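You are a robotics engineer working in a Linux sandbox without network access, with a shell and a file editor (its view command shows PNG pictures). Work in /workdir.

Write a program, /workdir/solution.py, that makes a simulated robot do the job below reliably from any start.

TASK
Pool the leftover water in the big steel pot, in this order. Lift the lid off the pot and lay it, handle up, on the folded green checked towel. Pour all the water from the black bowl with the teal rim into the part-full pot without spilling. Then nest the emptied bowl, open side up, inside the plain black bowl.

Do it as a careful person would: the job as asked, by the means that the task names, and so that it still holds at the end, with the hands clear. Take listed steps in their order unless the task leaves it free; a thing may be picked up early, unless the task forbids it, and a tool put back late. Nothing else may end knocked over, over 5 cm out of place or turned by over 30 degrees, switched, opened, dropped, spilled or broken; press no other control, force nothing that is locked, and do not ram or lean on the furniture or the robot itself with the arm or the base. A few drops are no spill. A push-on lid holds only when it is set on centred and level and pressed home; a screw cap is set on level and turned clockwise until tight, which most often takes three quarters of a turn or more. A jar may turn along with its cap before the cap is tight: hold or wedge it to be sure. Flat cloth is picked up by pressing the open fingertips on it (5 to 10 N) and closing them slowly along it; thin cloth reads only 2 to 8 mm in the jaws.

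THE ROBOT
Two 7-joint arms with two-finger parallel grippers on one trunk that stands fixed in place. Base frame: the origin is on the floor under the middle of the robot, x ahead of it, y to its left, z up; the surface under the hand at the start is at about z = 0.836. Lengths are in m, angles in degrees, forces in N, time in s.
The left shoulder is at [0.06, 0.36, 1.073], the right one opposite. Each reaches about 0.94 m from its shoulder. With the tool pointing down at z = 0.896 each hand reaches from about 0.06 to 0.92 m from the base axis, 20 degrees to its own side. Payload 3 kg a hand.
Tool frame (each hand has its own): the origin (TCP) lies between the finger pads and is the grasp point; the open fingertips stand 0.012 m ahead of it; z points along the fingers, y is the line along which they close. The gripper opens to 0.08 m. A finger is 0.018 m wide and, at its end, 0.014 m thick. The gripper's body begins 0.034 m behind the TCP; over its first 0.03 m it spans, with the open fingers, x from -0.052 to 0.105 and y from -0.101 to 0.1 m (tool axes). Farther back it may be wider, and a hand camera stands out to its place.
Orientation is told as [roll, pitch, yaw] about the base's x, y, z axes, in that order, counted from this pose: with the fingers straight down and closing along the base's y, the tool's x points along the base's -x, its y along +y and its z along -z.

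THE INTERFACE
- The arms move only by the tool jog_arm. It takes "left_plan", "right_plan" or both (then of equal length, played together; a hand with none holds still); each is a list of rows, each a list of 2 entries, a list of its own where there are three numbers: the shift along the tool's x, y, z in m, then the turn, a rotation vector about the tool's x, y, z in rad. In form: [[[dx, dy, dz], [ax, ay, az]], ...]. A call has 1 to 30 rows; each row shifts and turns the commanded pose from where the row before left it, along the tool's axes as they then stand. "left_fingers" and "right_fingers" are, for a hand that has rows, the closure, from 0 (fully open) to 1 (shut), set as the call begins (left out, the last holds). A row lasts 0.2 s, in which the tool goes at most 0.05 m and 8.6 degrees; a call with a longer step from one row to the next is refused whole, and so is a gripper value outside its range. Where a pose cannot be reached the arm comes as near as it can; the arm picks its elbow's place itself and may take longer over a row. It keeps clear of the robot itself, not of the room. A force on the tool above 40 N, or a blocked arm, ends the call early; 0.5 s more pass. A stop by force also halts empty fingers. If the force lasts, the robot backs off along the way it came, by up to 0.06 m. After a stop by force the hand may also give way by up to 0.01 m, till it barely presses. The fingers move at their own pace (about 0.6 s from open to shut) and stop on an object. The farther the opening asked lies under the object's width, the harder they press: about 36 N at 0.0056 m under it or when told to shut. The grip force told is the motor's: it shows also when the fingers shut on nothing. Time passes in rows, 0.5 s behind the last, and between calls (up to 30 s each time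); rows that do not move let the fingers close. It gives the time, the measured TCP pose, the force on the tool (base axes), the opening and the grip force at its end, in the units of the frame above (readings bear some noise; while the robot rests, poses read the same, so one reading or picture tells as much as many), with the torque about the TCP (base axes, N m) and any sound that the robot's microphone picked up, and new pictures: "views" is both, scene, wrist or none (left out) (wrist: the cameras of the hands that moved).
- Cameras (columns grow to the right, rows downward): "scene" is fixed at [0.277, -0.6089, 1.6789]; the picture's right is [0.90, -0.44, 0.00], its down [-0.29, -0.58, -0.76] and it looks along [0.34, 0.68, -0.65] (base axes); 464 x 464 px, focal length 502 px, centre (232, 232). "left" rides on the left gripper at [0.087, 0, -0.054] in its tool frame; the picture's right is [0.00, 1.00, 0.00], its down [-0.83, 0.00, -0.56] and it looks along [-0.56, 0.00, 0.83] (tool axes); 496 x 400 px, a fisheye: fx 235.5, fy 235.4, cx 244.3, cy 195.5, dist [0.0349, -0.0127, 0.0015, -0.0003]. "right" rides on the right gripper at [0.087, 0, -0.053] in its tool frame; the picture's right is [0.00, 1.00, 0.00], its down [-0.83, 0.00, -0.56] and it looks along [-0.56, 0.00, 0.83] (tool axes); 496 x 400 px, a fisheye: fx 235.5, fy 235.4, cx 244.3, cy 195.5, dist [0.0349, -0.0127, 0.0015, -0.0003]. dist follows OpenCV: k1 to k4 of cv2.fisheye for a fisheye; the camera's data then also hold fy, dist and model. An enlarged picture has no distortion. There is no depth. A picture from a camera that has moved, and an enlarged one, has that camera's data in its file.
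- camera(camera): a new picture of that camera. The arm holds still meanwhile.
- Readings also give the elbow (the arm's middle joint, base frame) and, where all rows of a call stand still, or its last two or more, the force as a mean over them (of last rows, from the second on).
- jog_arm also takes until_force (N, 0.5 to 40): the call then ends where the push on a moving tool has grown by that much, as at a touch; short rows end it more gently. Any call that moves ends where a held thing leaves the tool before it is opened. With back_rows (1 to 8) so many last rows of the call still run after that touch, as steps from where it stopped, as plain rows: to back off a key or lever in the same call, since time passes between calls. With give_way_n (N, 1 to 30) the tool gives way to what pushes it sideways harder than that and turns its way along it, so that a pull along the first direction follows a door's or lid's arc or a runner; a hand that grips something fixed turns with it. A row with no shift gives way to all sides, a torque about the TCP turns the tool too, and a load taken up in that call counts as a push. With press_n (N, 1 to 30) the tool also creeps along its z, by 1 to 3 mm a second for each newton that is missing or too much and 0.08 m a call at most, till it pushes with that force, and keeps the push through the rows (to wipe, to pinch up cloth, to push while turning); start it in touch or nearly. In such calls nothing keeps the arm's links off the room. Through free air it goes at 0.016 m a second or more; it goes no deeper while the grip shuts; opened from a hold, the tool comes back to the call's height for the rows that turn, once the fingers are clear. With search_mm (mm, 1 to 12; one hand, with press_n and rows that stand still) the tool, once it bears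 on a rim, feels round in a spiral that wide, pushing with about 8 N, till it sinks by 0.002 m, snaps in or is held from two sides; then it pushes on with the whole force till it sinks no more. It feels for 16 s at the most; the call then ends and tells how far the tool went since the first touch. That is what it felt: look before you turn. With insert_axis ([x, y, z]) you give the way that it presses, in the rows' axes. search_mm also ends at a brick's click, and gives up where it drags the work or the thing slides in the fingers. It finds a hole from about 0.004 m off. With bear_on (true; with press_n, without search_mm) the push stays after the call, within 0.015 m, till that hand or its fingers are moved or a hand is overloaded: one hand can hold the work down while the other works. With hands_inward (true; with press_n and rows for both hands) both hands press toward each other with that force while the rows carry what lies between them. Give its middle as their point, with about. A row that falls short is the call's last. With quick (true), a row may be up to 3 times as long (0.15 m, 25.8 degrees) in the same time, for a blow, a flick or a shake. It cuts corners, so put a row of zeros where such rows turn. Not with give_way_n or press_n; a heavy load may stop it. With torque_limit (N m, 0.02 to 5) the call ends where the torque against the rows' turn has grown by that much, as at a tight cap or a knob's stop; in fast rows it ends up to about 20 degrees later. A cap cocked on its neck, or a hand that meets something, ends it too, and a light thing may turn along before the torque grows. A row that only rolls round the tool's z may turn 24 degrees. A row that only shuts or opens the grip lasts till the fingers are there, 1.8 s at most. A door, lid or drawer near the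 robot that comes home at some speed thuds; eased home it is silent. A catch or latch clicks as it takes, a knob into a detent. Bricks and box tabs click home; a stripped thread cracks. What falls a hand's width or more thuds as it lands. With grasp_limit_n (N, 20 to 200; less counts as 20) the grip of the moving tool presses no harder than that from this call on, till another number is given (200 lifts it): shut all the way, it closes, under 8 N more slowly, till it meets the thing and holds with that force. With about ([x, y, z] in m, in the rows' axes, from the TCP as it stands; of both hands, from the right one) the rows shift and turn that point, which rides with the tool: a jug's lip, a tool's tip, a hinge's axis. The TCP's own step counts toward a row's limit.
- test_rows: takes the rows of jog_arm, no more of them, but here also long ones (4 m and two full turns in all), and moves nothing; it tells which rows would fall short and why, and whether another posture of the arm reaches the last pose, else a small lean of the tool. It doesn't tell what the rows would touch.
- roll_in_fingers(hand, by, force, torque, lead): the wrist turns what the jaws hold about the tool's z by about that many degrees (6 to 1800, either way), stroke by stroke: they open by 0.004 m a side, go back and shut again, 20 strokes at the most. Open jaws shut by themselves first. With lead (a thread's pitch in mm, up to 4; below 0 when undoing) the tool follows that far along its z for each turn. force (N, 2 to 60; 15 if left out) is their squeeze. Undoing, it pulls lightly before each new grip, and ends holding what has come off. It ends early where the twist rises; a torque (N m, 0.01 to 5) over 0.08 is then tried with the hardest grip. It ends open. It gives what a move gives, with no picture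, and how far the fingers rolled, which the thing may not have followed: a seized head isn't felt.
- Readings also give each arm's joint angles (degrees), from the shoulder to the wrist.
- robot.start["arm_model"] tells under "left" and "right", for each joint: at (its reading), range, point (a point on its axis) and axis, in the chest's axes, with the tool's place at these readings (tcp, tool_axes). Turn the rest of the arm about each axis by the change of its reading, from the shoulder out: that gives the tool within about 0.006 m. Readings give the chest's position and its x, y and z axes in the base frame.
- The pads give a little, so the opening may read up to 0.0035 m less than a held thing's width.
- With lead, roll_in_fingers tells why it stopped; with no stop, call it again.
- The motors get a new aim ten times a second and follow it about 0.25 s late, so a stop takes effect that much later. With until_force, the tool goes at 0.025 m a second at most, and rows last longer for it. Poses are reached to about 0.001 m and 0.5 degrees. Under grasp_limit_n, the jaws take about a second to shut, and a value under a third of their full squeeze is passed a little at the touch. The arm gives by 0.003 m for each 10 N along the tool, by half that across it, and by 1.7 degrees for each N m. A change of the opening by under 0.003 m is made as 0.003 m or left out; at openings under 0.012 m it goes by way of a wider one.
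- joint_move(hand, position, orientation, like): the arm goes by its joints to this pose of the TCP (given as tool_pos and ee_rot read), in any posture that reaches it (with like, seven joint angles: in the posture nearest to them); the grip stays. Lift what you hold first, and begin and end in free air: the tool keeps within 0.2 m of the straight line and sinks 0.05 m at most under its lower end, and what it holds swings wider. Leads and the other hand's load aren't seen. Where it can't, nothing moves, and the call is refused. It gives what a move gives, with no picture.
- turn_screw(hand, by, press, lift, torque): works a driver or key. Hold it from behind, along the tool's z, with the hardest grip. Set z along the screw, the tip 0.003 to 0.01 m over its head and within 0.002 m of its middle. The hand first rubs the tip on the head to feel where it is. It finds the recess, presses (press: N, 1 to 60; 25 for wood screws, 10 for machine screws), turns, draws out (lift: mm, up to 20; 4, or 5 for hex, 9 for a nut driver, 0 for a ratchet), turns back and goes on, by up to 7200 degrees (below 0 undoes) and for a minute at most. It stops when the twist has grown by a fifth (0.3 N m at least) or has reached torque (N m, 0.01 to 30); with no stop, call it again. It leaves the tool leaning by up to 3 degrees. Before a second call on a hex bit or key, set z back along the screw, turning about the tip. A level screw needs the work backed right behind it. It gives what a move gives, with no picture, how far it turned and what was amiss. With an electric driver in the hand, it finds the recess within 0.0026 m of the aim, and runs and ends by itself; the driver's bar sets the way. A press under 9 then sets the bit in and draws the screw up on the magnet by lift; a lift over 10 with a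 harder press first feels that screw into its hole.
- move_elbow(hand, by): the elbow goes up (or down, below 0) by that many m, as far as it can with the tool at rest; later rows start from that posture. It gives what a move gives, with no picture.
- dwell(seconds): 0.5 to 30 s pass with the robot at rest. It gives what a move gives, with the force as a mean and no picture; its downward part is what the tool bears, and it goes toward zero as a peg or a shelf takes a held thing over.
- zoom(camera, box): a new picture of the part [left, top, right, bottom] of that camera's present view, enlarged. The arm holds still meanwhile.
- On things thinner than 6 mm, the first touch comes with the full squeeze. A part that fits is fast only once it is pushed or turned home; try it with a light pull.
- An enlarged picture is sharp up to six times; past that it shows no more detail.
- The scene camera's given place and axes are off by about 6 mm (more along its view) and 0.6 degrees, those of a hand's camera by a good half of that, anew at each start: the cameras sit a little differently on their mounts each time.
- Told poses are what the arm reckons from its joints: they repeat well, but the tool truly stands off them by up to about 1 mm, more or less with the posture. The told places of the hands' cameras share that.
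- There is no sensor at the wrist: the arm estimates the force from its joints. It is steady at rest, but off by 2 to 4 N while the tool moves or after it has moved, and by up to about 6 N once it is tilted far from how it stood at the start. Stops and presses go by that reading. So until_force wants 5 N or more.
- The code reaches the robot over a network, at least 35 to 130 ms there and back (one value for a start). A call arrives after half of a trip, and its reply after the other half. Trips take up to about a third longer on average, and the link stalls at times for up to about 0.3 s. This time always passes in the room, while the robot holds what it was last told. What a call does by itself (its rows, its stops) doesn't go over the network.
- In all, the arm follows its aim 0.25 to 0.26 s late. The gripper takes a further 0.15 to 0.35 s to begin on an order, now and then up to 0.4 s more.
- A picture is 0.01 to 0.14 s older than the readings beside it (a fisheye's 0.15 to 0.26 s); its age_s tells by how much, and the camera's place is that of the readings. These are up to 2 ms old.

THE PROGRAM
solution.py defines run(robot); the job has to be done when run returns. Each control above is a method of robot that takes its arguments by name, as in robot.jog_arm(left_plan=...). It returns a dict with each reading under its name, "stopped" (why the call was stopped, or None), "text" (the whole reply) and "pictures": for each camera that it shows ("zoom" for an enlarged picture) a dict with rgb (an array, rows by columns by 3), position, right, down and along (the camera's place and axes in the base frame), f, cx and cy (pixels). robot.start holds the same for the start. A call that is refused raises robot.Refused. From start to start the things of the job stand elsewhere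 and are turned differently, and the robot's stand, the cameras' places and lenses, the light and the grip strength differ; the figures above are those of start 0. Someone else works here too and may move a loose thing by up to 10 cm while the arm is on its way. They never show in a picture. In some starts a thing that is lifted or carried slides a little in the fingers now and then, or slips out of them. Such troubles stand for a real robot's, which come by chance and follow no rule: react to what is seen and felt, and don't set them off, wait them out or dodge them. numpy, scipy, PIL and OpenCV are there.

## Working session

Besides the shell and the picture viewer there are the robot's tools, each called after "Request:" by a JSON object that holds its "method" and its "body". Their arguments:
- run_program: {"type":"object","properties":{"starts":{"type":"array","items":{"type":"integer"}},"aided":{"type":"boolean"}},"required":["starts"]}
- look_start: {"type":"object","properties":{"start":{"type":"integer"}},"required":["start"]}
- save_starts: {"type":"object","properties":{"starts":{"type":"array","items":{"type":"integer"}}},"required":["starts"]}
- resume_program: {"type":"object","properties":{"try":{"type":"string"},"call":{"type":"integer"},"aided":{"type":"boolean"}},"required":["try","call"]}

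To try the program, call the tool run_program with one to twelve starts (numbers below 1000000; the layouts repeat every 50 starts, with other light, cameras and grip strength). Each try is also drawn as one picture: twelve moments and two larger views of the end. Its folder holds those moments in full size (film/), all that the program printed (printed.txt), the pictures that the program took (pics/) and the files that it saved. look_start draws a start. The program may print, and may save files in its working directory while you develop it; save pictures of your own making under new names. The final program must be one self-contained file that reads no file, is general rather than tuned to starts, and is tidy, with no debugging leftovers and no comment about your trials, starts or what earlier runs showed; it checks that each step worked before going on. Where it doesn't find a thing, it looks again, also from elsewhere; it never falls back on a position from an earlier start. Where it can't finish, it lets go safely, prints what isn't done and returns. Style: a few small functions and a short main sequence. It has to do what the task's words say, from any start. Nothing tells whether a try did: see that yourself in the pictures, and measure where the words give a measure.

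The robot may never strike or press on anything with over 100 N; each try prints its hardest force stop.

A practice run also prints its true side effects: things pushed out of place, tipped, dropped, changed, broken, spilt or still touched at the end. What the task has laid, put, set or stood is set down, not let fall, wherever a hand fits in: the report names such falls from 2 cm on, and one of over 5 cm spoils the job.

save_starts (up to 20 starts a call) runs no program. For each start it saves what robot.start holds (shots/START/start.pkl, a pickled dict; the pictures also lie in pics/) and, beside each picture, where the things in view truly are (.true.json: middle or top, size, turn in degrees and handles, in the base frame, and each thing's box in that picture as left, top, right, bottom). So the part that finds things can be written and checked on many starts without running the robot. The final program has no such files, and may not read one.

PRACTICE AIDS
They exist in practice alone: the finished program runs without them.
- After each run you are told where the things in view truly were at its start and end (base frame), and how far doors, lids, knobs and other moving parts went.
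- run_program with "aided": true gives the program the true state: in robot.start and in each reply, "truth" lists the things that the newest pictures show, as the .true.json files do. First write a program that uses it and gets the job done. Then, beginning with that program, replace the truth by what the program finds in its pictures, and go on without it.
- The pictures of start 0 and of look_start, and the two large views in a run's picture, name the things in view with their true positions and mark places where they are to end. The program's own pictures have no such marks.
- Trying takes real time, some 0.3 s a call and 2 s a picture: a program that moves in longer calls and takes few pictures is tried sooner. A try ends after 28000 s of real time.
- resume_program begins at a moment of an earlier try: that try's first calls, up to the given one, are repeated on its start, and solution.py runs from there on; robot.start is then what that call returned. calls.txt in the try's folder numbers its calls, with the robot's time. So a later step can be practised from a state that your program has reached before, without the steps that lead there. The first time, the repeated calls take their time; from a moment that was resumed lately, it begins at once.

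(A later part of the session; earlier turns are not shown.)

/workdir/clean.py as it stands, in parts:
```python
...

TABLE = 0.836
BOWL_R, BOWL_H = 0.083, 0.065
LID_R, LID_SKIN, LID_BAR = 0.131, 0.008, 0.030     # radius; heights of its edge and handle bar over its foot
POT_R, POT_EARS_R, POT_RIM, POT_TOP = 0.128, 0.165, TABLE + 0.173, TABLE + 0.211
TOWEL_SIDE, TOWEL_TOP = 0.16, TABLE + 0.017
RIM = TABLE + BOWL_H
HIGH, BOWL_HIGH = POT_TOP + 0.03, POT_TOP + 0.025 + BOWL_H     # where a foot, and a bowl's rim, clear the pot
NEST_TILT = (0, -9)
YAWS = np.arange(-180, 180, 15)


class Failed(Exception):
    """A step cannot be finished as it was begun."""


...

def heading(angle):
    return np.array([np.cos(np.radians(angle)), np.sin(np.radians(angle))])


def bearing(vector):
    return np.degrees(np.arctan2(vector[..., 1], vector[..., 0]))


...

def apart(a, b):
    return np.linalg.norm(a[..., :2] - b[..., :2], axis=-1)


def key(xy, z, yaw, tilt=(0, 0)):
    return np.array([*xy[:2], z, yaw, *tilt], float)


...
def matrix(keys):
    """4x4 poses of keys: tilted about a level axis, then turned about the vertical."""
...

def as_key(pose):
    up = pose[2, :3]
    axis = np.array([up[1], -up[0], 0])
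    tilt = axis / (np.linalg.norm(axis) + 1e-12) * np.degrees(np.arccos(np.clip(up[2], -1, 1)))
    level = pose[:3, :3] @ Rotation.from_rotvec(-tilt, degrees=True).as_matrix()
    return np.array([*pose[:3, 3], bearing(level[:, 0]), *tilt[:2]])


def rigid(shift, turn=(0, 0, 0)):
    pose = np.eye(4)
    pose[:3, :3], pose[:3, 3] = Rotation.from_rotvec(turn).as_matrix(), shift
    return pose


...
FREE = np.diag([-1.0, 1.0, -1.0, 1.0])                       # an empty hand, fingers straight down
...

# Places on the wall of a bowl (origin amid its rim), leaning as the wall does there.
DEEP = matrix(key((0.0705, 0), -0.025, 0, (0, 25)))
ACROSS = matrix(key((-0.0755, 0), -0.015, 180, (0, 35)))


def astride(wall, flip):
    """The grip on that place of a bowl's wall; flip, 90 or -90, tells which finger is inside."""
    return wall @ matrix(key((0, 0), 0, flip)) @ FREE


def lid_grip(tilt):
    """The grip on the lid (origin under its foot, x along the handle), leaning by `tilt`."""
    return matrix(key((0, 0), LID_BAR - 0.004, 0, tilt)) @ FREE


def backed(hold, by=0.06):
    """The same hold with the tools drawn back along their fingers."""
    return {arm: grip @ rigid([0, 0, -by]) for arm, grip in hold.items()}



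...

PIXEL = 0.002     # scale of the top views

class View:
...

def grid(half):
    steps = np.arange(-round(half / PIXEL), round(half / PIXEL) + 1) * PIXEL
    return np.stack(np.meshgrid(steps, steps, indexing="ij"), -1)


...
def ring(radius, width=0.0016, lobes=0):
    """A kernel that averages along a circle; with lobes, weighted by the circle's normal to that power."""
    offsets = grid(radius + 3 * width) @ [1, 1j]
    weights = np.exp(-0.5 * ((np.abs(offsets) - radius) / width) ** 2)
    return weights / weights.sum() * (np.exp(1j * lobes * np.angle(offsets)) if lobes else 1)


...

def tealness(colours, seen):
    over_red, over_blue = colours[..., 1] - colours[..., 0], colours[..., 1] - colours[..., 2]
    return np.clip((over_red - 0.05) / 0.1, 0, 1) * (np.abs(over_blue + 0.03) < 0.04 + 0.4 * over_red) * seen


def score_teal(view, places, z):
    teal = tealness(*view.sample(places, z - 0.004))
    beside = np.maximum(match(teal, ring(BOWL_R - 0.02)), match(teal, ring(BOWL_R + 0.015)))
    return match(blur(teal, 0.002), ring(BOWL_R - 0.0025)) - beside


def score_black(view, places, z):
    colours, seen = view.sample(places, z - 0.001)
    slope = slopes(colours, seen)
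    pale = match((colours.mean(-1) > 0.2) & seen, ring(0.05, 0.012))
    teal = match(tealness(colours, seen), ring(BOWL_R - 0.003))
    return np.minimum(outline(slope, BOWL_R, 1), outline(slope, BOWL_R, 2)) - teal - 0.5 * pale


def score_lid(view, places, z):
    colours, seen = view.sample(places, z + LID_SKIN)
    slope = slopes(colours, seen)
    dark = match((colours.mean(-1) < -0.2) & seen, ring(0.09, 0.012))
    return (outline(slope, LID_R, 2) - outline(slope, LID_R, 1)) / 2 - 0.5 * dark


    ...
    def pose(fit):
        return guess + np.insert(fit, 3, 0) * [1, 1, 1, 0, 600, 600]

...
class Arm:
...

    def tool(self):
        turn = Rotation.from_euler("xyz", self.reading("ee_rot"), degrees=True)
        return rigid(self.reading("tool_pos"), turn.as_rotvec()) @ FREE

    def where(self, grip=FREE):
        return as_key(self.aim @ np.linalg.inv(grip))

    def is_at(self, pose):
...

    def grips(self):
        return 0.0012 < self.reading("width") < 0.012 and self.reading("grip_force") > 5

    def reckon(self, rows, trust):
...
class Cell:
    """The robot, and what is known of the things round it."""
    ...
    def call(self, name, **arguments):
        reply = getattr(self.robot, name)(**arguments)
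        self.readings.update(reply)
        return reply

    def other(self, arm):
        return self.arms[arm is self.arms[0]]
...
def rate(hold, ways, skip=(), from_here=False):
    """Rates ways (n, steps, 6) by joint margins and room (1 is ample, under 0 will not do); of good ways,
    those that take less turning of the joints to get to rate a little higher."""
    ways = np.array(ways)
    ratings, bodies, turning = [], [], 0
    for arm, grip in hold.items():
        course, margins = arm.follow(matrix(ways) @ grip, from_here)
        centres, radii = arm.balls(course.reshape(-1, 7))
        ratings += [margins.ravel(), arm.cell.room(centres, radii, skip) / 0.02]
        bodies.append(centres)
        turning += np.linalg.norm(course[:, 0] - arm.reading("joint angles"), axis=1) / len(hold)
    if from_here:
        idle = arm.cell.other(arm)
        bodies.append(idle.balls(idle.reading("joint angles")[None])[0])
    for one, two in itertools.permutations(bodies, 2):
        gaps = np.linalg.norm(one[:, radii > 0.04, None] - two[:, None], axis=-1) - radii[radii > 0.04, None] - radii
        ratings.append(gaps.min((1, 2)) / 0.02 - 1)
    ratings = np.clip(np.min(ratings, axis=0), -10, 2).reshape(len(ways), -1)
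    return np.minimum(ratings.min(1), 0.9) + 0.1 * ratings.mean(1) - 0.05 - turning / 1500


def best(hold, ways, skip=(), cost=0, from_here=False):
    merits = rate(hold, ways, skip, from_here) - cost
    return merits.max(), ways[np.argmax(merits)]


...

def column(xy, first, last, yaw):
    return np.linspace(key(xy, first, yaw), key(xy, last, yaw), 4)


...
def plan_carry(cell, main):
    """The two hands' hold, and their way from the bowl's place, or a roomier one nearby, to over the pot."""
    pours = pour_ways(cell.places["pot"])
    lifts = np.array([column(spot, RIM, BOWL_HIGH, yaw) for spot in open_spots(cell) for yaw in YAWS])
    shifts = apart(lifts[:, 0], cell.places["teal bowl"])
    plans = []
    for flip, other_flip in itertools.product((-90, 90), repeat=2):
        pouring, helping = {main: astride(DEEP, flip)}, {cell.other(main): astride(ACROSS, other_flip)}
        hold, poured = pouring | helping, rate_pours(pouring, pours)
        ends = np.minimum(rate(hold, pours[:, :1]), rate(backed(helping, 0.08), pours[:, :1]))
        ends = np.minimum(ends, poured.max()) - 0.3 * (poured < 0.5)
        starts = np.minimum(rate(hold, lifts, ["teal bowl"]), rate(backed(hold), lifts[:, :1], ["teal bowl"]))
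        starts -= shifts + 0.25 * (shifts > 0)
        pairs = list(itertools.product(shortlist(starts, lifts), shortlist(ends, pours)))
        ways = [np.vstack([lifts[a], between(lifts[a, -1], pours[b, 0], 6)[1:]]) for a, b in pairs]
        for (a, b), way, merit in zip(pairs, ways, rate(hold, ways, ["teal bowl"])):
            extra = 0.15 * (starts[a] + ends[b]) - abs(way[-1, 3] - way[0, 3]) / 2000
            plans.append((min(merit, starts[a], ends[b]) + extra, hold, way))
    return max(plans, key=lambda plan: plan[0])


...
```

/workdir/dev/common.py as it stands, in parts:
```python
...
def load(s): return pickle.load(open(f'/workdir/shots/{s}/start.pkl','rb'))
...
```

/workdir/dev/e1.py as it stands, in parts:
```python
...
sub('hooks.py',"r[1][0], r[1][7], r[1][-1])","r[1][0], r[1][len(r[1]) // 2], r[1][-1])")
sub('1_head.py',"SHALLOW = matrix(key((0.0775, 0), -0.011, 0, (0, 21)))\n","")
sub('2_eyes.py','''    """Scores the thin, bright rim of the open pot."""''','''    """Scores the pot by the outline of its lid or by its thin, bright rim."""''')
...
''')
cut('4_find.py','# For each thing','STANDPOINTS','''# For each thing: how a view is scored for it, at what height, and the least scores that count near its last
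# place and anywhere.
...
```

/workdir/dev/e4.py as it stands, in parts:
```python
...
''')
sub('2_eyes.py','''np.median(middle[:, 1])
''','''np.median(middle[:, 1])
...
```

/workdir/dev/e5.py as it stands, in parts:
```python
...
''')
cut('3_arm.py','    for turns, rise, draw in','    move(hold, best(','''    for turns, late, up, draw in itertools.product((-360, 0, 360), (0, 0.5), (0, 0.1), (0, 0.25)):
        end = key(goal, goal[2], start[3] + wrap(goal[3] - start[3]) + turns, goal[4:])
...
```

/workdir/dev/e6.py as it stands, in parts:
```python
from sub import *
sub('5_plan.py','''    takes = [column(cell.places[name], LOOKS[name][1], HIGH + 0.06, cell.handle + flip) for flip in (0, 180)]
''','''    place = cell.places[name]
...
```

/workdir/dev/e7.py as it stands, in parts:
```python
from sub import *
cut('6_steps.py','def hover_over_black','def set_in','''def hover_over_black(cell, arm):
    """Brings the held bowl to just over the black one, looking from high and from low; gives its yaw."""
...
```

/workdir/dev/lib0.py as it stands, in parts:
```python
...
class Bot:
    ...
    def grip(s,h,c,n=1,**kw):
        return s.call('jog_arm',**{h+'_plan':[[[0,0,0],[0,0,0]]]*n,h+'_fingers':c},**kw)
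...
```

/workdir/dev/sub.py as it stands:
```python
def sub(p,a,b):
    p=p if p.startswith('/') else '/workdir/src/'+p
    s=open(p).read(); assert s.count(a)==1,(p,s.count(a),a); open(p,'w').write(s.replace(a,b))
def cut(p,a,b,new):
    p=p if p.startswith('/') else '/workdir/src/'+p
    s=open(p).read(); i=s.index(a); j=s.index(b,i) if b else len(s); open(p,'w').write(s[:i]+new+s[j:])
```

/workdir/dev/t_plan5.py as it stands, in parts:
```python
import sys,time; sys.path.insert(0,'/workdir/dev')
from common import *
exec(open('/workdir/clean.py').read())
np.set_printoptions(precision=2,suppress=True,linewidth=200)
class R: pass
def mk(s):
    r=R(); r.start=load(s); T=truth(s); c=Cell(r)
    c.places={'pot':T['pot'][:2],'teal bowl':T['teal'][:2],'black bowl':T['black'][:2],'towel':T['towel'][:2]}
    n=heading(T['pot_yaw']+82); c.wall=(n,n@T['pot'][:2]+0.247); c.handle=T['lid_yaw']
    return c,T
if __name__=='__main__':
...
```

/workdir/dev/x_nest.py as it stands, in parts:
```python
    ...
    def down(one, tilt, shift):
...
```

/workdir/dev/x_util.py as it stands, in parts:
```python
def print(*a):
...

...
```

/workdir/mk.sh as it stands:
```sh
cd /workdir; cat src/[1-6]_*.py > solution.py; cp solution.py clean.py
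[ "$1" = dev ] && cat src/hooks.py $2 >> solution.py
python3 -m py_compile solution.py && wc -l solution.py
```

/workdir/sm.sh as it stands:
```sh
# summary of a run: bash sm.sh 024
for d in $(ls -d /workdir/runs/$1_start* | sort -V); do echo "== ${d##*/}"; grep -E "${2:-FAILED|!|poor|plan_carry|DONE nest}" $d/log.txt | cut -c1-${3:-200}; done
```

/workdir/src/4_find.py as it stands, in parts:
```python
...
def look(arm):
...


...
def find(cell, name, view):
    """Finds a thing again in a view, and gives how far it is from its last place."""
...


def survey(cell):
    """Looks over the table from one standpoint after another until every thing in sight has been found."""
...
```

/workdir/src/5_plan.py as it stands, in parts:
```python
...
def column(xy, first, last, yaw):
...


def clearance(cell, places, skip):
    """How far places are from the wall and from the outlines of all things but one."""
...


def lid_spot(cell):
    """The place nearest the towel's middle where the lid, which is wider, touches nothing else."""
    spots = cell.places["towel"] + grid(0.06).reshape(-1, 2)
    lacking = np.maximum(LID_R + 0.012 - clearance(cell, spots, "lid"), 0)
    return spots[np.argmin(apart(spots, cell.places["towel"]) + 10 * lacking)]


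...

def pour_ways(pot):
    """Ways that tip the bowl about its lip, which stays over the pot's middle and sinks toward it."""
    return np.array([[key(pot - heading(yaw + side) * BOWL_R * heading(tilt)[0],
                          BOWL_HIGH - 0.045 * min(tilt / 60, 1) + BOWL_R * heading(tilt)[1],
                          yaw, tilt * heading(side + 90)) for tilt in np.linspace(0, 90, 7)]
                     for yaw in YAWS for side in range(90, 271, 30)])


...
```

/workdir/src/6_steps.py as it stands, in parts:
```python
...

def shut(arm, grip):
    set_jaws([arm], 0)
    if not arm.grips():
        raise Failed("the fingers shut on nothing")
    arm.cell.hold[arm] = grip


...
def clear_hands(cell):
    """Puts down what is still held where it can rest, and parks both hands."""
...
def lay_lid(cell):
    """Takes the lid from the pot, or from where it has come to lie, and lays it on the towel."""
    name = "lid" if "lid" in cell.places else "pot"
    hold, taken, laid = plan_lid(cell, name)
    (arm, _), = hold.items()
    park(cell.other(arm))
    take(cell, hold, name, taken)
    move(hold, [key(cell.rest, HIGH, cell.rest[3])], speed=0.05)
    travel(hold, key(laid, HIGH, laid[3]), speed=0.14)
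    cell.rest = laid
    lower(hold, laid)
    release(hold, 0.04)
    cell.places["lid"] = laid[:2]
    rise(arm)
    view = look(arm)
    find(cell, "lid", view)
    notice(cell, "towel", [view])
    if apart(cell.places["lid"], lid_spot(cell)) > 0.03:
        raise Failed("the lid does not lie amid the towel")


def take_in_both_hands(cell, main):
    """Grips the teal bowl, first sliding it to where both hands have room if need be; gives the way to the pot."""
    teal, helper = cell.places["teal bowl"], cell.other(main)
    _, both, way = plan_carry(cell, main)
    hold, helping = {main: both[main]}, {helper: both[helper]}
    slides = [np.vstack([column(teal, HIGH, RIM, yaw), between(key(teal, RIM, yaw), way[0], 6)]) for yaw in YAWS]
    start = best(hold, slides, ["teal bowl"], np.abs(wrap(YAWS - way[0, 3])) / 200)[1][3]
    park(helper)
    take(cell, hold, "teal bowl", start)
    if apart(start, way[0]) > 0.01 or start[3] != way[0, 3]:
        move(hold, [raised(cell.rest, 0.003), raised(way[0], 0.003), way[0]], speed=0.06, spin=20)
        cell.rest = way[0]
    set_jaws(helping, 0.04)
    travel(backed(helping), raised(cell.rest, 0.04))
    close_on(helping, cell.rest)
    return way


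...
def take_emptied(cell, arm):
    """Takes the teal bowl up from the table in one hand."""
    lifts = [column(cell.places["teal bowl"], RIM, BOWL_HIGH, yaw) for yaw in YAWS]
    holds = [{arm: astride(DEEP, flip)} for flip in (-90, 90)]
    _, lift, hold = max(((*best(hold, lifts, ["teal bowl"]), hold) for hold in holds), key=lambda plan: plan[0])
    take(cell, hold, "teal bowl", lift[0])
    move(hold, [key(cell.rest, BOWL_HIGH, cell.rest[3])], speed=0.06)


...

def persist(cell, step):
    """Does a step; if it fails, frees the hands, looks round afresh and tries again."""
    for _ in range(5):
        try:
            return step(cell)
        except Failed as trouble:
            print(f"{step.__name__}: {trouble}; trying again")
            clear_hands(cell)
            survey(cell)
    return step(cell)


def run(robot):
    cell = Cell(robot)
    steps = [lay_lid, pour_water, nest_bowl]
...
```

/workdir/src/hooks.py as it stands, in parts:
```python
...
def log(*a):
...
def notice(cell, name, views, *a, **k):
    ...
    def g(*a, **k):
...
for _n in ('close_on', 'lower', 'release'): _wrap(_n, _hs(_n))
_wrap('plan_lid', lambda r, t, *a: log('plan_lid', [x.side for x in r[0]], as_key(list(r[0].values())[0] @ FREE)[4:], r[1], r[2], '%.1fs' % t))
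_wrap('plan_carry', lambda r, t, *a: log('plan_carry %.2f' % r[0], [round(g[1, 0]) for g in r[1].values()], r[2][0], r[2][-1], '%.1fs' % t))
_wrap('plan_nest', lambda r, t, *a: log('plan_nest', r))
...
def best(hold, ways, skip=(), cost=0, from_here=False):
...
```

```bash
cd /workdir/dev && python3 - <<'E'
from sub import *
cut('5_plan.py','def lid_spot(cell):','def pour_ways','''def lid_spot(cell, arm, draw):
    """The free place for the lid, which is wider than the towel, nearest the towel's middle drawn toward an arm."""
    aim = cell.places["towel"] + draw * heading(bearing(arm.shoulder[:2] - cell.places["towel"]))
    spots = aim + grid(0.06).reshape(-1, 2)
    lacking = np.maximum(LID_R + 0.012 - clearance(cell, spots, "lid"), 0)
    return spots[np.argmin(apart(spots, aim) + 10 * lacking)]


def plan_lid(cell, name):
    """The hold for the lid, the key to take it at and the key to lay it at."""
    place = cell.places[name]
    z = POT_RIM if name == "pot" else TOWEL_TOP if apart(place, cell.places["towel"]) < 0.2 else TABLE
    takes = [column(place, z, HIGH + 0.02, cell.handle + flip) for flip in (0, 180)]
    tilts, plans = [(0, 0), (0, 15), (0, -15), (0, -30), (15, 0), (-15, 0)], []
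    for arm, tilt, draw in itertools.product(cell.arms, tilts, (0, 0.02)):
        hold, spot = {arm: lid_grip(tilt)}, lid_spot(cell, arm, draw)
        taken, take = best(hold, takes, [name])
        laid, lay = best(hold, [column(spot, TOWEL_TOP, HIGH + 0.02, yaw) for yaw in YAWS], ["lid"])
        plans.append((min(taken, laid) - np.hypot(*tilt) / 40 - 40 * draw, hold, take[0], lay[0]))
    return max(plans, key=lambda plan: plan[0])


''')
sub('6_steps.py','    hold, taken, laid = plan_lid(cell, name)\n','    _, hold, taken, laid = plan_lid(cell, name)\n')
sub('6_steps.py','''    view = look(arm)
    find(cell, "lid", view)
    notice(cell, "towel", [view])
    if apart(cell.places["lid"], lid_spot(cell)) > 0.03:
''','''    view, meant = look(arm), apart(laid, cell.places["towel"])
    find(cell, "lid", view)
    notice(cell, "towel", [view])     # it only shows if the lid is off its middle
    if apart(cell.places["lid"], cell.places["towel"]) > meant + 0.03:
''')
cut('6_steps.py','def persist','def run','''def persist(cell, step):
    """Does a step; if it fails, frees the hands, looks round afresh and tries again."""
    for attempt in range(7):
        try:
            if attempt:
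                clear_hands(cell)
                survey(cell)
            return step(cell)
        except Failed as trouble:
            print(f"{step.__name__}: {trouble}")
    raise Failed("too many attempts")


''')
sub('hooks.py',"log('plan_lid', [x.side for x in r[0]], as_key(list(r[0].values())[0] @ FREE)[4:], r[1], r[2], '%.1fs' % t)","log('plan_lid %.2f' % r[0], [x.side for x in r[1]], as_key(list(r[1].values())[0] @ FREE)[4:], r[2], r[3], '%.1fs' % t)")
E
cd .. && bash mk.sh dev && cd dev && cat > t_lid.py <<'E'
from t_plan5 import *
for s in map(int,sys.argv[1:]) if sys.argv[1:] else range(0,40):
    c,T=mk(s); t0=time.time()
    m,hold,take,lay=plan_lid(c,'pot'); (a,g),=hold.items()
    print(s,a.side,'%.2f'%m,as_key(g@FREE)[4:].round(),take[3],lay[3],((lay[:2]-c.places['towel'])*1000).round(),'backed %.2f'%rate(backed(hold),[[key(take,HIGH,take[3])]])[0],'%.1fs'%(time.time()-t0),flush=True)
E
python3 t_lid.py
```

```text
997 solution.py
0 left 0.98 [ 0. -0.] -130.0 -15.0 [0. 0.] backed 0.95 1.7s
1 left 0.95 [ 0. -0.] -130.0 -15.0 [0. 0.] backed 0.86 1.7s
2 left 0.98 [ 0. -0.] -130.0 -15.0 [-42.   0.] backed 0.97 1.7s
3 left 0.97 [ 0. -0.] -130.0 0.0 [0. 0.] backed 0.97 1.7s
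4 left 0.97 [ 0. -0.] -130.0 0.0 [0. 0.] backed 0.96 1.7s
5 right 0.92 [ 0. -0.] 50.0 45.0 [0. 0.] backed 1.02 1.4s
6 left 0.96 [ 0. -0.] -130.0 0.0 [-26.   0.] backed 0.94 1.4s
7 left 0.97 [ 0. -0.] -130.0 0.0 [0. 0.] backed 0.97 1.4s
8 left 0.97 [ 0. -0.] -130.0 0.0 [-6.  0.] backed 0.96 1.7s
9 left 0.98 [ 0. -0.] -130.0 -15.0 [0. 0.] backed 0.98 1.7s
10 left 0.98 [ 0. -0.] -130.0 -15.0 [-38.   0.] backed 0.98 1.7s
11 left -1.31 [  0. -30.] 5.0 -30.0 [-18.   8.] backed 0.47 1.7s
12 left 0.60 [15. -0.] -130.0 -15.0 [-32.   0.] backed 0.98 1.5s
13 left 0.59 [15. -0.] -130.0 0.0 [0. 0.] backed 0.97 1.4s
14 left 0.96 [ 0. -0.] -130.0 0.0 [0. 0.] backed 0.86 1.3s
15 left 0.98 [ 0. -0.] -130.0 0.0 [0. 0.] backed 0.97 1.5s
16 left 0.98 [ 0. -0.] -130.0 -15.0 [-34.   0.] backed 0.98 1.4s
17 left 0.95 [ 0. -0.] -130.0 -15.0 [0. 0.] backed 0.84 1.5s
18 left 0.98 [ 0. -0.] -130.0 0.0 [-8.  0.] backed 0.98 1.4s
19 left 0.95 [ 0. -0.] -130.0 -15.0 [0. 2.] backed 0.86 1.4s
20 left 0.95 [ 0. -0.] -130.0 0.0 [0. 0.] backed 0.86 1.5s
21 left 0.98 [ 0. -0.] -130.0 0.0 [-22.   0.] backed 0.97 1.5s
22 right 0.98 [ 0. -0.] 50.0 30.0 [2. 0.] backed 1.01 1.4s
23 left 0.98 [ 0. -0.] -130.0 0.0 [0. 0.] backed 0.97 1.4s
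24 left 0.96 [ 0. -0.] -130.0 -15.0 [0. 0.] backed 0.87 1.4s
25 right 0.57 [  0. -15.] 50.0 45.0 [-34.   0.] backed 0.99 1.1s
26 left 0.91 [ 0. -0.] -130.0 0.0 [0. 0.] backed 0.96 1.1s
27 left 0.98 [ 0. -0.] -130.0 -15.0 [-12.   0.] backed 0.96 1.2s
28 left 0.95 [ 0. -0.] -130.0 0.0 [-4.  0.] backed 0.84 1.5s
29 left 0.97 [ 0. -0.] -130.0 0.0 [0. 0.] backed 0.97 1.6s
30 left 0.95 [ 0. -0.] -130.0 0.0 [0. 0.] backed 0.83 1.7s
31 left 0.97 [ 0. -0.] -130.0 -15.0 [0. 0.] backed 0.96 1.6s
32 left 0.98 [ 0. -0.] -130.0 -15.0 [-16.   0.] backed 0.97 1.7s
33 left 0.60 [15. -0.] -130.0 15.0 [0. 0.] backed 0.98 2.0s
34 left 0.98 [ 0. -0.] -130.0 -15.0 [0. 0.] backed 0.98 1.7s
35 left 0.94 [ 0. -0.] -130.0 15.0 [-10.   0.] backed 0.84 1.8s
36 left 0.98 [ 0. -0.] -130.0 0.0 [-22.   0.] backed 0.98 1.4s
37 left 0.97 [ 0. -0.] -130.0 0.0 [0. 0.] backed 0.96 1.4s
38 left 0.95 [ 0. -0.] -130.0 0.0 [-16.   0.] backed 0.86 1.5s
39 left 0.98 [ 0. -0.] -130.0 -15.0 [0. 0.] backed 0.98 1.6s
```

```bash
cd /workdir && sed -i 's/t\[.lid.\]=lid_spot(c)/t["lid"]=lid_spot(c,c.arms[0],0)/' dev/t_plan5.py && bash mk.sh dev
```

```text
997 solution.py
```

Request:
{"method": "run_program", "body": {"starts": [61,111,53,54,56,57,58,59,60,62,63,64], "aided": true}}

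```text
start 61: the program ran to its end; ended at 183 s after 68 calls; force stops 0; side effects: none; picture: runs/032_start61/film.png
truly, at the start (base frame, m): pot lid middle [0.597, -0.269, 1.026], turned -175.0 degrees; folded tea towel middle [0.878, 0.016, 0.844], turned 64.0 degrees; plastic bowl middle [0.499, -0.015, 0.869], turned 136.0 degrees; stock pot middle [0.597, -0.269, 0.942], turned -127.0 degrees; black bowl top [0.725, 0.244, 0.84], turned -52.0 degrees
truly, at the end (base frame, m): pot lid middle [0.853, 0.026, 0.87], turned 150.0 degrees; plastic bowl middle [0.73, 0.242, 0.881], turned -129.0 degrees; stock pot middle [0.597, -0.269, 0.942], turned -127.0 degrees; black bowl top [0.73, 0.241, 0.84], turned -53.0 degrees

start 111: the program ran to its end; ended at 183 s after 68 calls; force stops 0; side effects: none; picture: runs/032_start111/film.png
truly, at the start (base frame, m): pot lid middle [0.597, -0.269, 1.026], turned -175.0 degrees; folded tea towel middle [0.878, 0.016, 0.844], turned 64.0 degrees; plastic bowl middle [0.499, -0.015, 0.869], turned 136.0 degrees; stock pot middle [0.597, -0.269, 0.942], turned -127.0 degrees; black bowl top [0.725, 0.244, 0.84], turned -52.0 degrees
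truly, at the end (base frame, m): pot lid middle [0.855, 0.021, 0.87], turned 150.0 degrees; plastic bowl middle [0.729, 0.241, 0.878], turned -117.0 degrees; stock pot middle [0.597, -0.269, 0.942], turned -127.0 degrees; black bowl top [0.729, 0.241, 0.84], turned -49.0 degrees

start 53: the program ran to its end; ended at 188 s after 70 calls; force stops 0; side effects: none; picture: runs/032_start53/film.png
truly, at the start (base frame, m): pot lid middle [0.562, -0.068, 1.026], turned -130.0 degrees; folded tea towel middle [0.61, 0.267, 0.844], turned -18.0 degrees; plastic bowl middle [0.29, 0.015, 0.869], turned -21.0 degrees; stock pot middle [0.562, -0.068, 0.942], turned -82.0 degrees; black bowl top [0.519, 0.499, 0.84], turned 16.0 degrees; plastic bowl middle [0.519, 0.499, 0.869], turned 16.0 degrees
truly, at the end (base frame, m): pot lid middle [0.608, 0.267, 0.87], turned -15.0 degrees; plastic bowl middle [0.523, 0.498, 0.877], turned 39.0 degrees; stock pot middle [0.562, -0.068, 0.942], turned -82.0 degrees; black bowl top [0.523, 0.498, 0.84], turned 17.0 degrees; plastic bowl middle [0.523, 0.498, 0.869], turned 17.0 degrees

start 54: the program ran to its end; ended at 197 s after 70 calls; force stops 0; side effects: none; picture: runs/032_start54/film.png
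truly, at the start (base frame, m): pot lid middle [0.562, -0.118, 1.026], turned -130.0 degrees; folded tea towel middle [0.617, 0.443, 0.844], turned 126.0 degrees; plastic bowl middle [0.43, 0.201, 0.869], turned -128.0 degrees; stock pot middle [0.562, -0.118, 0.942], turned -82.0 degrees; black bowl top [0.305, 0.46, 0.84], turned 42.0 degrees
truly, at the end (base frame, m): pot lid middle [0.615, 0.449, 0.87], turned 0.0 degrees; folded tea towel middle [0.617, 0.443, 0.844], turned 126.0 degrees; plastic bowl middle [0.301, 0.456, 0.879], turned -137.0 degrees; stock pot middle [0.562, -0.118, 0.942], turned -82.0 degrees; black bowl top [0.299, 0.455, 0.84], turned 43.0 degrees; plastic bowl middle [0.299, 0.455, 0.869], turned 43.0 degrees

start 56: the program ran to its end; ended at 191 s after 71 calls; force stops 0; side effects: none; picture: runs/032_start56/film.png
truly, at the start (base frame, m): pot lid middle [0.612, -0.068, 1.026], turned -130.0 degrees; folded tea towel middle [0.741, 0.286, 0.844], turned 40.0 degrees; plastic bowl middle [0.329, 0.062, 0.869], turned -79.0 degrees; stock pot middle [0.612, -0.068, 0.942], turned -82.0 degrees; black bowl top [0.346, 0.428, 0.84], turned 49.0 degrees; plastic bowl middle [0.346, 0.428, 0.869], turned 49.0 degrees
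truly, at the end (base frame, m): pot lid middle [0.711, 0.285, 0.87], turned 15.0 degrees; plastic bowl middle [0.346, 0.42, 0.878], turned -57.0 degrees; stock pot middle [0.612, -0.068, 0.942], turned -82.0 degrees; black bowl top [0.346, 0.419, 0.84], turned 56.0 degrees; plastic bowl middle [0.346, 0.419, 0.869], turned 56.0 degrees

start 57: the program ran to its end; ended at 192 s after 71 calls; force stops 0; side effects: none; picture: runs/032_start57/film.png
truly, at the start (base frame, m): pot lid middle [0.562, -0.068, 1.026], turned -130.0 degrees; folded tea towel middle [0.598, 0.41, 0.844], turned 173.0 degrees; plastic bowl middle [0.287, 0.017, 0.869], turned 116.0 degrees; stock pot middle [0.562, -0.068, 0.942], turned -82.0 degrees; black bowl top [0.29, 0.384, 0.84], turned 58.0 degrees
truly, at the end (base frame, m): pot lid middle [0.602, 0.403, 0.87], turned 0.0 degrees; plastic bowl middle [0.282, 0.381, 0.877], turned 81.0 degrees; stock pot middle [0.562, -0.068, 0.942], turned -82.0 degrees; black bowl top [0.282, 0.381, 0.84], turned 58.0 degrees; plastic bowl middle [0.282, 0.381, 0.869], turned 58.0 degrees

start 58: the program ran to its end; ended at 196 s after 70 calls; force stops 0; side effects: none; picture: runs/032_start58/film.png
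truly, at the start (base frame, m): pot lid middle [0.562, -0.118, 1.026], turned -130.0 degrees; folded tea towel middle [0.671, 0.339, 0.844], turned -1.0 degrees; plastic bowl middle [0.305, 0.282, 0.869], turned -98.0 degrees; stock pot middle [0.562, -0.118, 0.942], turned -82.0 degrees; black bowl top [0.369, 0.538, 0.84], turned -8.0 degrees; plastic bowl middle [0.369, 0.538, 0.869], turned -8.0 degrees
truly, at the end (base frame, m): pot lid middle [0.659, 0.337, 0.87], turned 0.0 degrees; plastic bowl middle [0.369, 0.538, 0.884], turned -18.0 degrees; stock pot middle [0.562, -0.118, 0.942], turned -82.0 degrees; black bowl top [0.37, 0.534, 0.84], turned -8.0 degrees; plastic bowl middle [0.37, 0.534, 0.869], turned -8.0 degrees

start 59: the program ran to its end; ended at 194 s after 70 calls; force stops 0; side effects: none; picture: runs/032_start59/film.png
truly, at the start (base frame, m): pot lid middle [0.562, -0.068, 1.026], turned -130.0 degrees; folded tea towel middle [0.651, 0.365, 0.844], turned -74.0 degrees; plastic bowl middle [0.297, 0.146, 0.869], turned 87.0 degrees; stock pot middle [0.562, -0.068, 0.942], turned -82.0 degrees; black bowl top [0.357, 0.361, 0.84], turned -29.0 degrees; plastic bowl middle [0.357, 0.361, 0.869], turned -29.0 degrees
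truly, at the end (base frame, m): pot lid middle [0.643, 0.36, 0.87], turned 0.0 degrees; plastic bowl middle [0.358, 0.361, 0.882], turned 124.0 degrees; stock pot middle [0.562, -0.068, 0.942], turned -82.0 degrees; black bowl top [0.354, 0.358, 0.84], turned -30.0 degrees; plastic bowl middle [0.354, 0.358, 0.869], turned -30.0 degrees

start 60: the program ran to its end; ended at 187 s after 70 calls; force stops 0; side effects: none; picture: runs/032_start60/film.png
truly, at the start (base frame, m): pot lid middle [0.562, -0.068, 1.026], turned -130.0 degrees; folded tea towel middle [0.703, 0.346, 0.844], turned 31.0 degrees; plastic bowl middle [0.344, 0.255, 0.869], turned 7.0 degrees; stock pot middle [0.562, -0.068, 0.942], turned -82.0 degrees; black bowl top [0.404, 0.527, 0.84], turned -36.0 degrees; plastic bowl middle [0.404, 0.527, 0.869], turned -36.0 degrees
truly, at the end (base frame, m): pot lid middle [0.661, 0.346, 0.87], turned 0.0 degrees; plastic bowl middle [0.405, 0.526, 0.877], turned 74.0 degrees; stock pot middle [0.562, -0.068, 0.942], turned -82.0 degrees; black bowl top [0.405, 0.526, 0.84], turned -38.0 degrees; plastic bowl middle [0.405, 0.526, 0.869], turned -38.0 degrees

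start 62: the program ran to its end; ended at 198 s after 70 calls; force stops 0; side effects: none; picture: runs/032_start62/film.png
truly, at the start (base frame, m): pot lid middle [0.612, -0.168, 1.026], turned -130.0 degrees; folded tea towel middle [0.748, 0.292, 0.844], turned 0.0 degrees; plastic bowl middle [0.347, 0.068, 0.869], turned 94.0 degrees; stock pot middle [0.612, -0.168, 0.942], turned -82.0 degrees; black bowl top [0.368, 0.312, 0.84], turned -105.0 degrees
truly, at the end (base frame, m): pot lid middle [0.719, 0.288, 0.87], turned 30.0 degrees; plastic bowl middle [0.365, 0.304, 0.877], turned 145.0 degrees; stock pot middle [0.612, -0.168, 0.942], turned -82.0 degrees; black bowl top [0.365, 0.304, 0.84], turned -103.0 degrees

start 63: the program ran to its end; ended at 197 s after 71 calls; force stops 0; side effects: none; picture: runs/032_start63/film.png
truly, at the start (base frame, m): pot lid middle [0.612, -0.168, 1.026], turned -130.0 degrees; folded tea towel middle [0.715, 0.357, 0.844], turned -22.0 degrees; plastic bowl middle [0.32, -0.015, 0.869], turned -88.0 degrees; stock pot middle [0.612, -0.168, 0.942], turned -82.0 degrees; black bowl top [0.325, 0.385, 0.84], turned -80.0 degrees
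truly, at the end (base frame, m): pot lid middle [0.722, 0.355, 0.87], turned 15.0 degrees; plastic bowl middle [0.321, 0.379, 0.879], turned -107.0 degrees; stock pot middle [0.612, -0.168, 0.942], turned -82.0 degrees; black bowl top [0.32, 0.38, 0.84], turned -84.0 degrees; plastic bowl middle [0.32, 0.38, 0.869], turned -84.0 degrees

start 64: the program ran to its end; ended at 192 s after 70 calls; force stops 0; side effects: none; picture: runs/032_start64/film.png
truly, at the start (base frame, m): pot lid middle [0.562, -0.168, 1.026], turned -130.0 degrees; folded tea towel middle [0.658, 0.391, 0.844], turned 61.0 degrees; plastic bowl middle [0.287, 0.12, 0.869], turned -157.0 degrees; stock pot middle [0.562, -0.168, 0.942], turned -82.0 degrees; black bowl top [0.357, 0.363, 0.84], turned 49.0 degrees
truly, at the end (base frame, m): pot lid middle [0.652, 0.387, 0.87], turned 0.0 degrees; plastic bowl middle [0.351, 0.368, 0.877], turned 161.0 degrees; stock pot middle [0.562, -0.168, 0.942], turned -82.0 degrees; black bowl top [0.351, 0.368, 0.84], turned 48.0 degrees; plastic bowl middle [0.351, 0.368, 0.869], turned 48.0 degrees
```

```bash
cd /workdir && bash sm.sh 032 'FAILED|!|poor|DONE nest' 190
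```

```text
== 032_start53
DONE nest_bowl 68 clock 185.0 58s lid [0.608, 0.267, 0.87] t0 towel [0.61, 0.267, 0.844] t0 teal [0.523, 0.498, 0.877] t0 black [0.523, 0.498, 0.869] t0
== 032_start54
DONE nest_bowl 68 clock 190.2 64s lid [0.615, 0.449, 0.87] t0 towel [0.617, 0.443, 0.844] t0 teal [0.301, 0.456, 0.879] t3 black [0.299, 0.455, 0.869] t0
== 032_start56
  poor travel 0.16 [  0.367  -0.527   1.145 -74.971   0.023  30.625] [ 0.332  0.059  1.036 30.     0.     0.   ] [ 0.332  0.059  0.941 30.     0.     0.   ]
DONE nest_bowl 69 clock 184.0 57s lid [0.711, 0.285, 0.87] t0 towel [0.741, 0.286, 0.844] t0 teal [0.346, 0.42, 0.878] t2 black [0.346, 0.419, 0.869] t0
== 032_start57
   ! 41 jog_arm  ["right hand out of reach, approached as far as the arm can: row 1 (row 1: the arm can't take that pose from this posture; short by 0.0 m and 3.0 degree"]
DONE nest_bowl 68 clock 182.5 61s lid [0.602, 0.403, 0.87] t0 towel [0.598, 0.41, 0.844] t0 teal [0.282, 0.381, 0.877] t0 black [0.282, 0.381, 0.869] t0
== 032_start58
   ! 41 jog_arm  ["right hand out of reach, approached as far as the arm can: row 1 (row 1: the arm can't take that pose from this posture; short by 0.0 m and 3.0 degree"]
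DONE nest_bowl 68 clock 190.9 43s lid [0.659, 0.337, 0.87] t0 towel [0.671, 0.339, 0.844] t0 teal [0.369, 0.538, 0.884] t5 black [0.37, 0.534, 0.869] t0
== 032_start59
DONE nest_bowl 68 clock 186.1 55s lid [0.643, 0.36, 0.87] t0 towel [0.651, 0.365, 0.844] t0 teal [0.358, 0.361, 0.882] t5 black [0.354, 0.358, 0.869] t0
== 032_start60
   ! 41 jog_arm  ["right hand out of reach, approached as far as the arm can: row 1 (row 1: the arm can't take that pose from this posture; short by 0.0 m and 4.0 degree"]
DONE nest_bowl 68 clock 182.6 60s lid [0.661, 0.346, 0.87] t0 towel [0.703, 0.346, 0.844] t0 teal [0.405, 0.526, 0.877] t0 black [0.405, 0.526, 0.869] t0
== 032_start61
DONE nest_bowl 66 clock 178.2 55s lid [0.853, 0.026, 0.87] t0 towel [0.878, 0.016, 0.844] t0 teal [0.73, 0.242, 0.881] t1 black [0.73, 0.241, 0.869] t0
== 032_start62
DONE nest_bowl 68 clock 190.7 46s lid [0.719, 0.288, 0.87] t0 towel [0.748, 0.292, 0.844] t0 teal [0.365, 0.304, 0.877] t0 black [0.365, 0.304, 0.869] t0
== 032_start63
DONE nest_bowl 69 clock 189.8 52s lid [0.722, 0.355, 0.87] t0 towel [0.715, 0.357, 0.844] t0 teal [0.321, 0.379, 0.879] t3 black [0.32, 0.38, 0.869] t0
== 032_start64
DONE nest_bowl 68 clock 185.2 61s lid [0.652, 0.387, 0.87] t0 towel [0.658, 0.391, 0.844] t0 teal [0.351, 0.368, 0.877] t0 black [0.351, 0.368, 0.869] t0
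== 032_start111
DONE nest_bowl 66 clock 178.0 55s lid [0.855, 0.021, 0.87] t0 towel [0.878, 0.016, 0.844] t0 teal [0.729, 0.241, 0.878] t1 black [0.729, 0.241, 0.869] t0
```

```bash
cd /workdir/dev && python3 - <<'E'
from common import *
for s in (0,11,33):
    d=load(s); print(s,[k for k in d]); print(d['text'][:900] if s==11 else '', d['chest position'])
E
awk 'length>120' ../clean.py | wc -l; python3 -m pyflakes ../clean.py 2>&1 | head
```

```text
0 ['stopped', 'text', 'clock', 'left_tool_pos', 'left_ee_rot', 'left_force', 'left_moment', 'left_width', 'left_grip_force', 'left_joint angles', 'left_elbow', 'right_tool_pos', 'right_ee_rot', 'right_force', 'right_moment', 'right_width', 'right_grip_force', 'right_joint angles', 'right_elbow', 'chest position', 'chest axes', 'pictures', 'arm_model']
 [0.0, -0.0001, 1.0731]
11 ['stopped', 'text', 'clock', 'left_tool_pos', 'left_ee_rot', 'left_force', 'left_moment', 'left_width', 'left_grip_force', 'left_joint angles', 'left_elbow', 'right_tool_pos', 'right_ee_rot', 'right_force', 'right_moment', 'right_width', 'right_grip_force', 'right_joint angles', 'right_elbow', 'chest position', 'chest axes', 'pictures', 'arm_model']
clock: 0.0
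left_tool_pos: [0.4705, 0.1196, 1.2803]
left_ee_rot: [0.3, -0.2, 0.0]
left_force: [0.0, 0.0, 0.0]
left_moment: [0.0, 0.0, 0.0]
left_width: 0.08
left_grip_force: 0.0
left_joint angles: [21.0, -13.9, 8.1, 103.0, 1.6, 90.8, 28.8]
left_elbow: [0.059, 0.3478, 1.3989]
right_tool_pos: [0.561, -0.3668, 1.2761]
right_ee_rot: [0.0, 0.0, 0.0]
right_force: [0.0, 0.0, 0.0]
right_moment: [0.0, 0.0, 0.0]
right_width: 0.08
right_grip_force: 0.0
right_joint angles: [0.8, -9.5, -1.4, 99.2, -0.2, 90.3, -0.6]
right_elbow: [0.0891, -0.362, 1.3979]
chest position: [-0.0001, 0.0, 1.0731]
chest axes: [[1.0, 0.0, 0.0], [0.0, 1.0, 0.0], [0.0, 0.0, 1.0]] [-0.0001, 0.0, 1.0731]
33 ['stopped', 'text', 'clock', 'left_tool_pos', 'left_ee_rot', 'left_force', 'left_moment', 'left_width', 'left_grip_force', 'left_joint angles', 'left_elbow', 'right_tool_pos', 'right_ee_rot', 'right_force', 'right_moment', 'right_width', 'right_grip_force', 'right_joint angles', 'right_elbow', 'chest position', 'chest axes', 'pictures', 'arm_model']
 [-0.0001, -0.0001, 1.0729]
0
python3.13: No module named pyflakes
```

```bash
cd /workdir && cp -r src dev/src_032 && cd dev && python3 - <<'E'
from sub import *
import re
H='1_head.py'
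cut(H,'TABLE = 0.836','class Failed','''TABLE = 0.836
BOWL_R, BOWL_H = 0.083, 0.065
LID_R, LID_EDGE, LID_BAR = 0.131, 0.008, 0.030     # radius; heights of its edge and handle bar over its foot
POT_R, POT_EARS_R, POT_RIM, POT_TOP = 0.128, 0.165, TABLE + 0.173, TABLE + 0.211
TOWEL_SIDE, TOWEL_TOP = 0.16, TABLE + 0.017
RIM = TABLE + BOWL_H                               # height of a standing bowl's rim
HIGH = POT_TOP + 0.03                              # height at which fingers or the lid clear the pot
BOWL_HIGH = POT_TOP + 0.025 + BOWL_H               # height of the rim of a bowl that clears the pot
NEST_TILT = (0, -9)                                # the slant at which a held bowl goes into the other
YAWS = np.arange(-180, 180, 15)


''')
sub(H,'def heading(angle):\n','def heading(angle):\n    """The level unit vector of a bearing."""\n')
sub(H,'def apart(a, b):\n','def apart(a, b):\n    """The distance between places, seen from above."""\n')
sub(H,'def as_key(pose):\n','def as_key(pose):\n    """The inverse of matrix, for one pose."""\n')
sub(H,'def rigid(shift, turn=(0, 0, 0)):\n','def rigid(shift, turn=(0, 0, 0)):\n    """The 4x4 pose of a shift and a rotation vector (radians)."""\n')
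sub(H,'''# Places on the wall of a bowl (origin amid its rim), leaning as the wall does there.
DEEP = matrix(key((0.0705, 0), -0.025, 0, (0, 25)))
ACROSS = matrix(key((-0.0755, 0), -0.015, 180, (0, 35)))
''','''# Where the pouring hand and the helping hand take a bowl's wall (origin amid the rim), leaning as it does there.
POURING = matrix(key((0.0705, 0), -0.025, 0, (0, 25)))
HELPING = matrix(key((-0.0755, 0), -0.015, 180, (0, 35)))
''')
for f in ('2_eyes.py','3_arm.py','4_find.py','5_plan.py','6_steps.py'):
    p='/workdir/src/'+f; s=open(p).read()
    s=s.replace('LID_SKIN','LID_EDGE').replace('astride(DEEP','astride(POURING').replace('astride(ACROSS','astride(HELPING')
    open(p,'w').write(s)
p='/workdir/src/1_head.py'; s=open(p).read().rstrip('\n')+'\n'; open(p,'w').write(s)
Y='2_eyes.py'
sub(Y,'PIXEL = 0.002     # scale of the top views','PIXEL = 0.002     # scale of the top views, in which round things are circles')
sub(Y,'def grid(half):\n','def grid(half):\n    """The offsets of a square top view\'s pixels from its middle."""\n')
sub(Y,'def tealness(colours, seen):\n','def tealness(colours, seen):\n    """0 to 1: more green than red, and about as much blue as green."""\n')
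sub(Y,'def score_teal(view, places, z):\n','def score_teal(view, places, z):\n    """Scores each place as the middle of a thin teal ring."""\n')
sub(Y,'def score_black(view, places, z):\n','def score_black(view, places, z):\n    """Scores a dark disc of a bowl\'s size that has no teal rim."""\n')
sub(Y,'def score_lid(view, places, z):\n','def score_lid(view, places, z):\n    """Scores a bright disc of the lid\'s size."""\n')
A='3_arm.py'
sub(A,'    def tool(self):\n','    def tool(self):\n        """The measured pose of the tool."""\n')
sub(A,'    def where(self, grip=FREE):\n','    def where(self, grip=FREE):\n        """The key of what is held by that grip."""\n')
sub(A,'    def grips(self):\n','    def grips(self):\n        """Whether the jaws press on something as thin as a bowl\'s wall or the lid\'s handle."""\n')
sub(A,'''        reply = getattr(self.robot, name)(**arguments)
''','''        try:
            reply = getattr(self.robot, name)(**arguments)
        except self.robot.Refused as refusal:
            raise Failed(f"{name} was refused: {refusal}") from refusal
''')
sub(A,'def best(hold, ways, skip=(), cost=0, from_here=False):\n','def best(hold, ways, skip=(), cost=0, from_here=False):\n    """The highest rating less cost, and the way that has it."""\n')
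sub(A,'''    """Rates ways (n, steps, 6) by joint margins and room (1 is ample, under 0 will not do); of good ways,
    those that take less turning of the joints to get to rate a little higher."""''','''    """Rates ways (n, steps, 6) by joint margins and room: 1 is ample, under 0 will not do.

    Of good ways, those that begin nearer the present joint angles rate a little higher.
    """''')
P='5_plan.py'
sub(P,'def column(xy, first, last, yaw):\n','def column(xy, first, last, yaw):\n    """A way straight up or down."""\n')
sub(P,'''hold, take[0], lay[0]))
    return max(plans, key=lambda plan: plan[0])
''','''hold, take[0], lay[0]))
    return max(plans, key=lambda plan: plan[0])[1:]
''')
sub(P,'''extra, hold, way))
    return max(plans, key=lambda plan: plan[0])
''','''extra, hold, way))
    return max(plans, key=lambda plan: plan[0])[1:]
''')
S='6_steps.py'
sub(S,'_, hold, taken, laid = plan_lid','hold, taken, laid = plan_lid')
sub(S,'_, both, way = plan_carry','both, way = plan_carry')
sub(S,'def shut(arm, grip):\n','def shut(arm, grip):\n    """Shuts the jaws, and notes the grip if they have met something."""\n')
cut(S,'def persist',None,'''def persist(cell, step):
    """Does a step; if it fails, frees the hands, looks round afresh and tries again."""
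    for attempt in range(7):
        try:
            if attempt:
                clear_hands(cell)
                survey(cell)
            return step(cell)
        except Failed as trouble:
            print(f"Setback: {trouble}")
    raise Failed("it failed at every attempt")


def withdraw(cell):
    """Leaves the hands empty and out of the way."""
    for _ in range(3):
        try:
            return clear_hands(cell)
        except Failed as trouble:
            print(f"The hands are not clear yet: {trouble}")


def run(robot):
    cell = Cell(robot)
    steps = {"lay the lid on the towel": lay_lid, "pour the water into the pot": pour_water,
             "nest the bowl in the black one": nest_bowl}
    try:
        survey(cell)
        for name, step in list(steps.items()):
            persist(cell, step)
            del steps[name]
    except Failed as trouble:
        print(f"Not done: {'; '.join(steps)} ({trouble})")
    withdraw(cell)
''')
sub('hooks.py',"log('plan_lid %.2f' % r[0], [x.side for x in r[1]], as_key(list(r[1].values())[0] @ FREE)[4:], r[2], r[3], '%.1fs' % t)","log('plan_lid', [x.side for x in r[0]], as_key(list(r[0].values())[0] @ FREE)[4:], r[1], r[2], '%.1fs' % t)")
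sub('hooks.py',"log('plan_carry %.2f' % r[0], [round(g[1, 0]) for g in r[1].values()], r[2][0], r[2][-1], '%.1fs' % t)","log('plan_carry %.2f' % rate(r[0], [r[1]], ['teal bowl'])[0], [round(g[1, 0]) for g in r[0].values()], r[1][0], r[1][-1], '%.1fs' % t)")
E
cd .. && bash mk.sh && awk 'length>120' clean.py; python3 - <<'E'
import ast,re
s=open('/workdir/clean.py').read(); t=ast.parse(s)
names=[n.name for n in ast.walk(t) if isinstance(n,(ast.FunctionDef,ast.ClassDef))]+[x.id for n in t.body if isinstance(n,ast.Assign) for x in ast.walk(n.targets[0]) if isinstance(x,ast.Name)]
print([n for n in names if len(re.findall(r'\b'+n+r'\b',s))<2])
print(sorted(((n.end_lineno-n.lineno+1,n.name) for n in ast.walk(t) if isinstance(n,ast.FunctionDef)),reverse=True)[:8], len(names))
print(re.findall(r'\n{4,}.*',s))
E
```

```text
947 solution.py
[]
[(22, 'rim_pose'), (21, 'rate'), (20, 'pour_water'), (19, 'plan_carry'), (19, 'lay_lid'), (19, 'glide'), (18, 'survey'), (16, 'take_in_both_hands')] 125
[]
```

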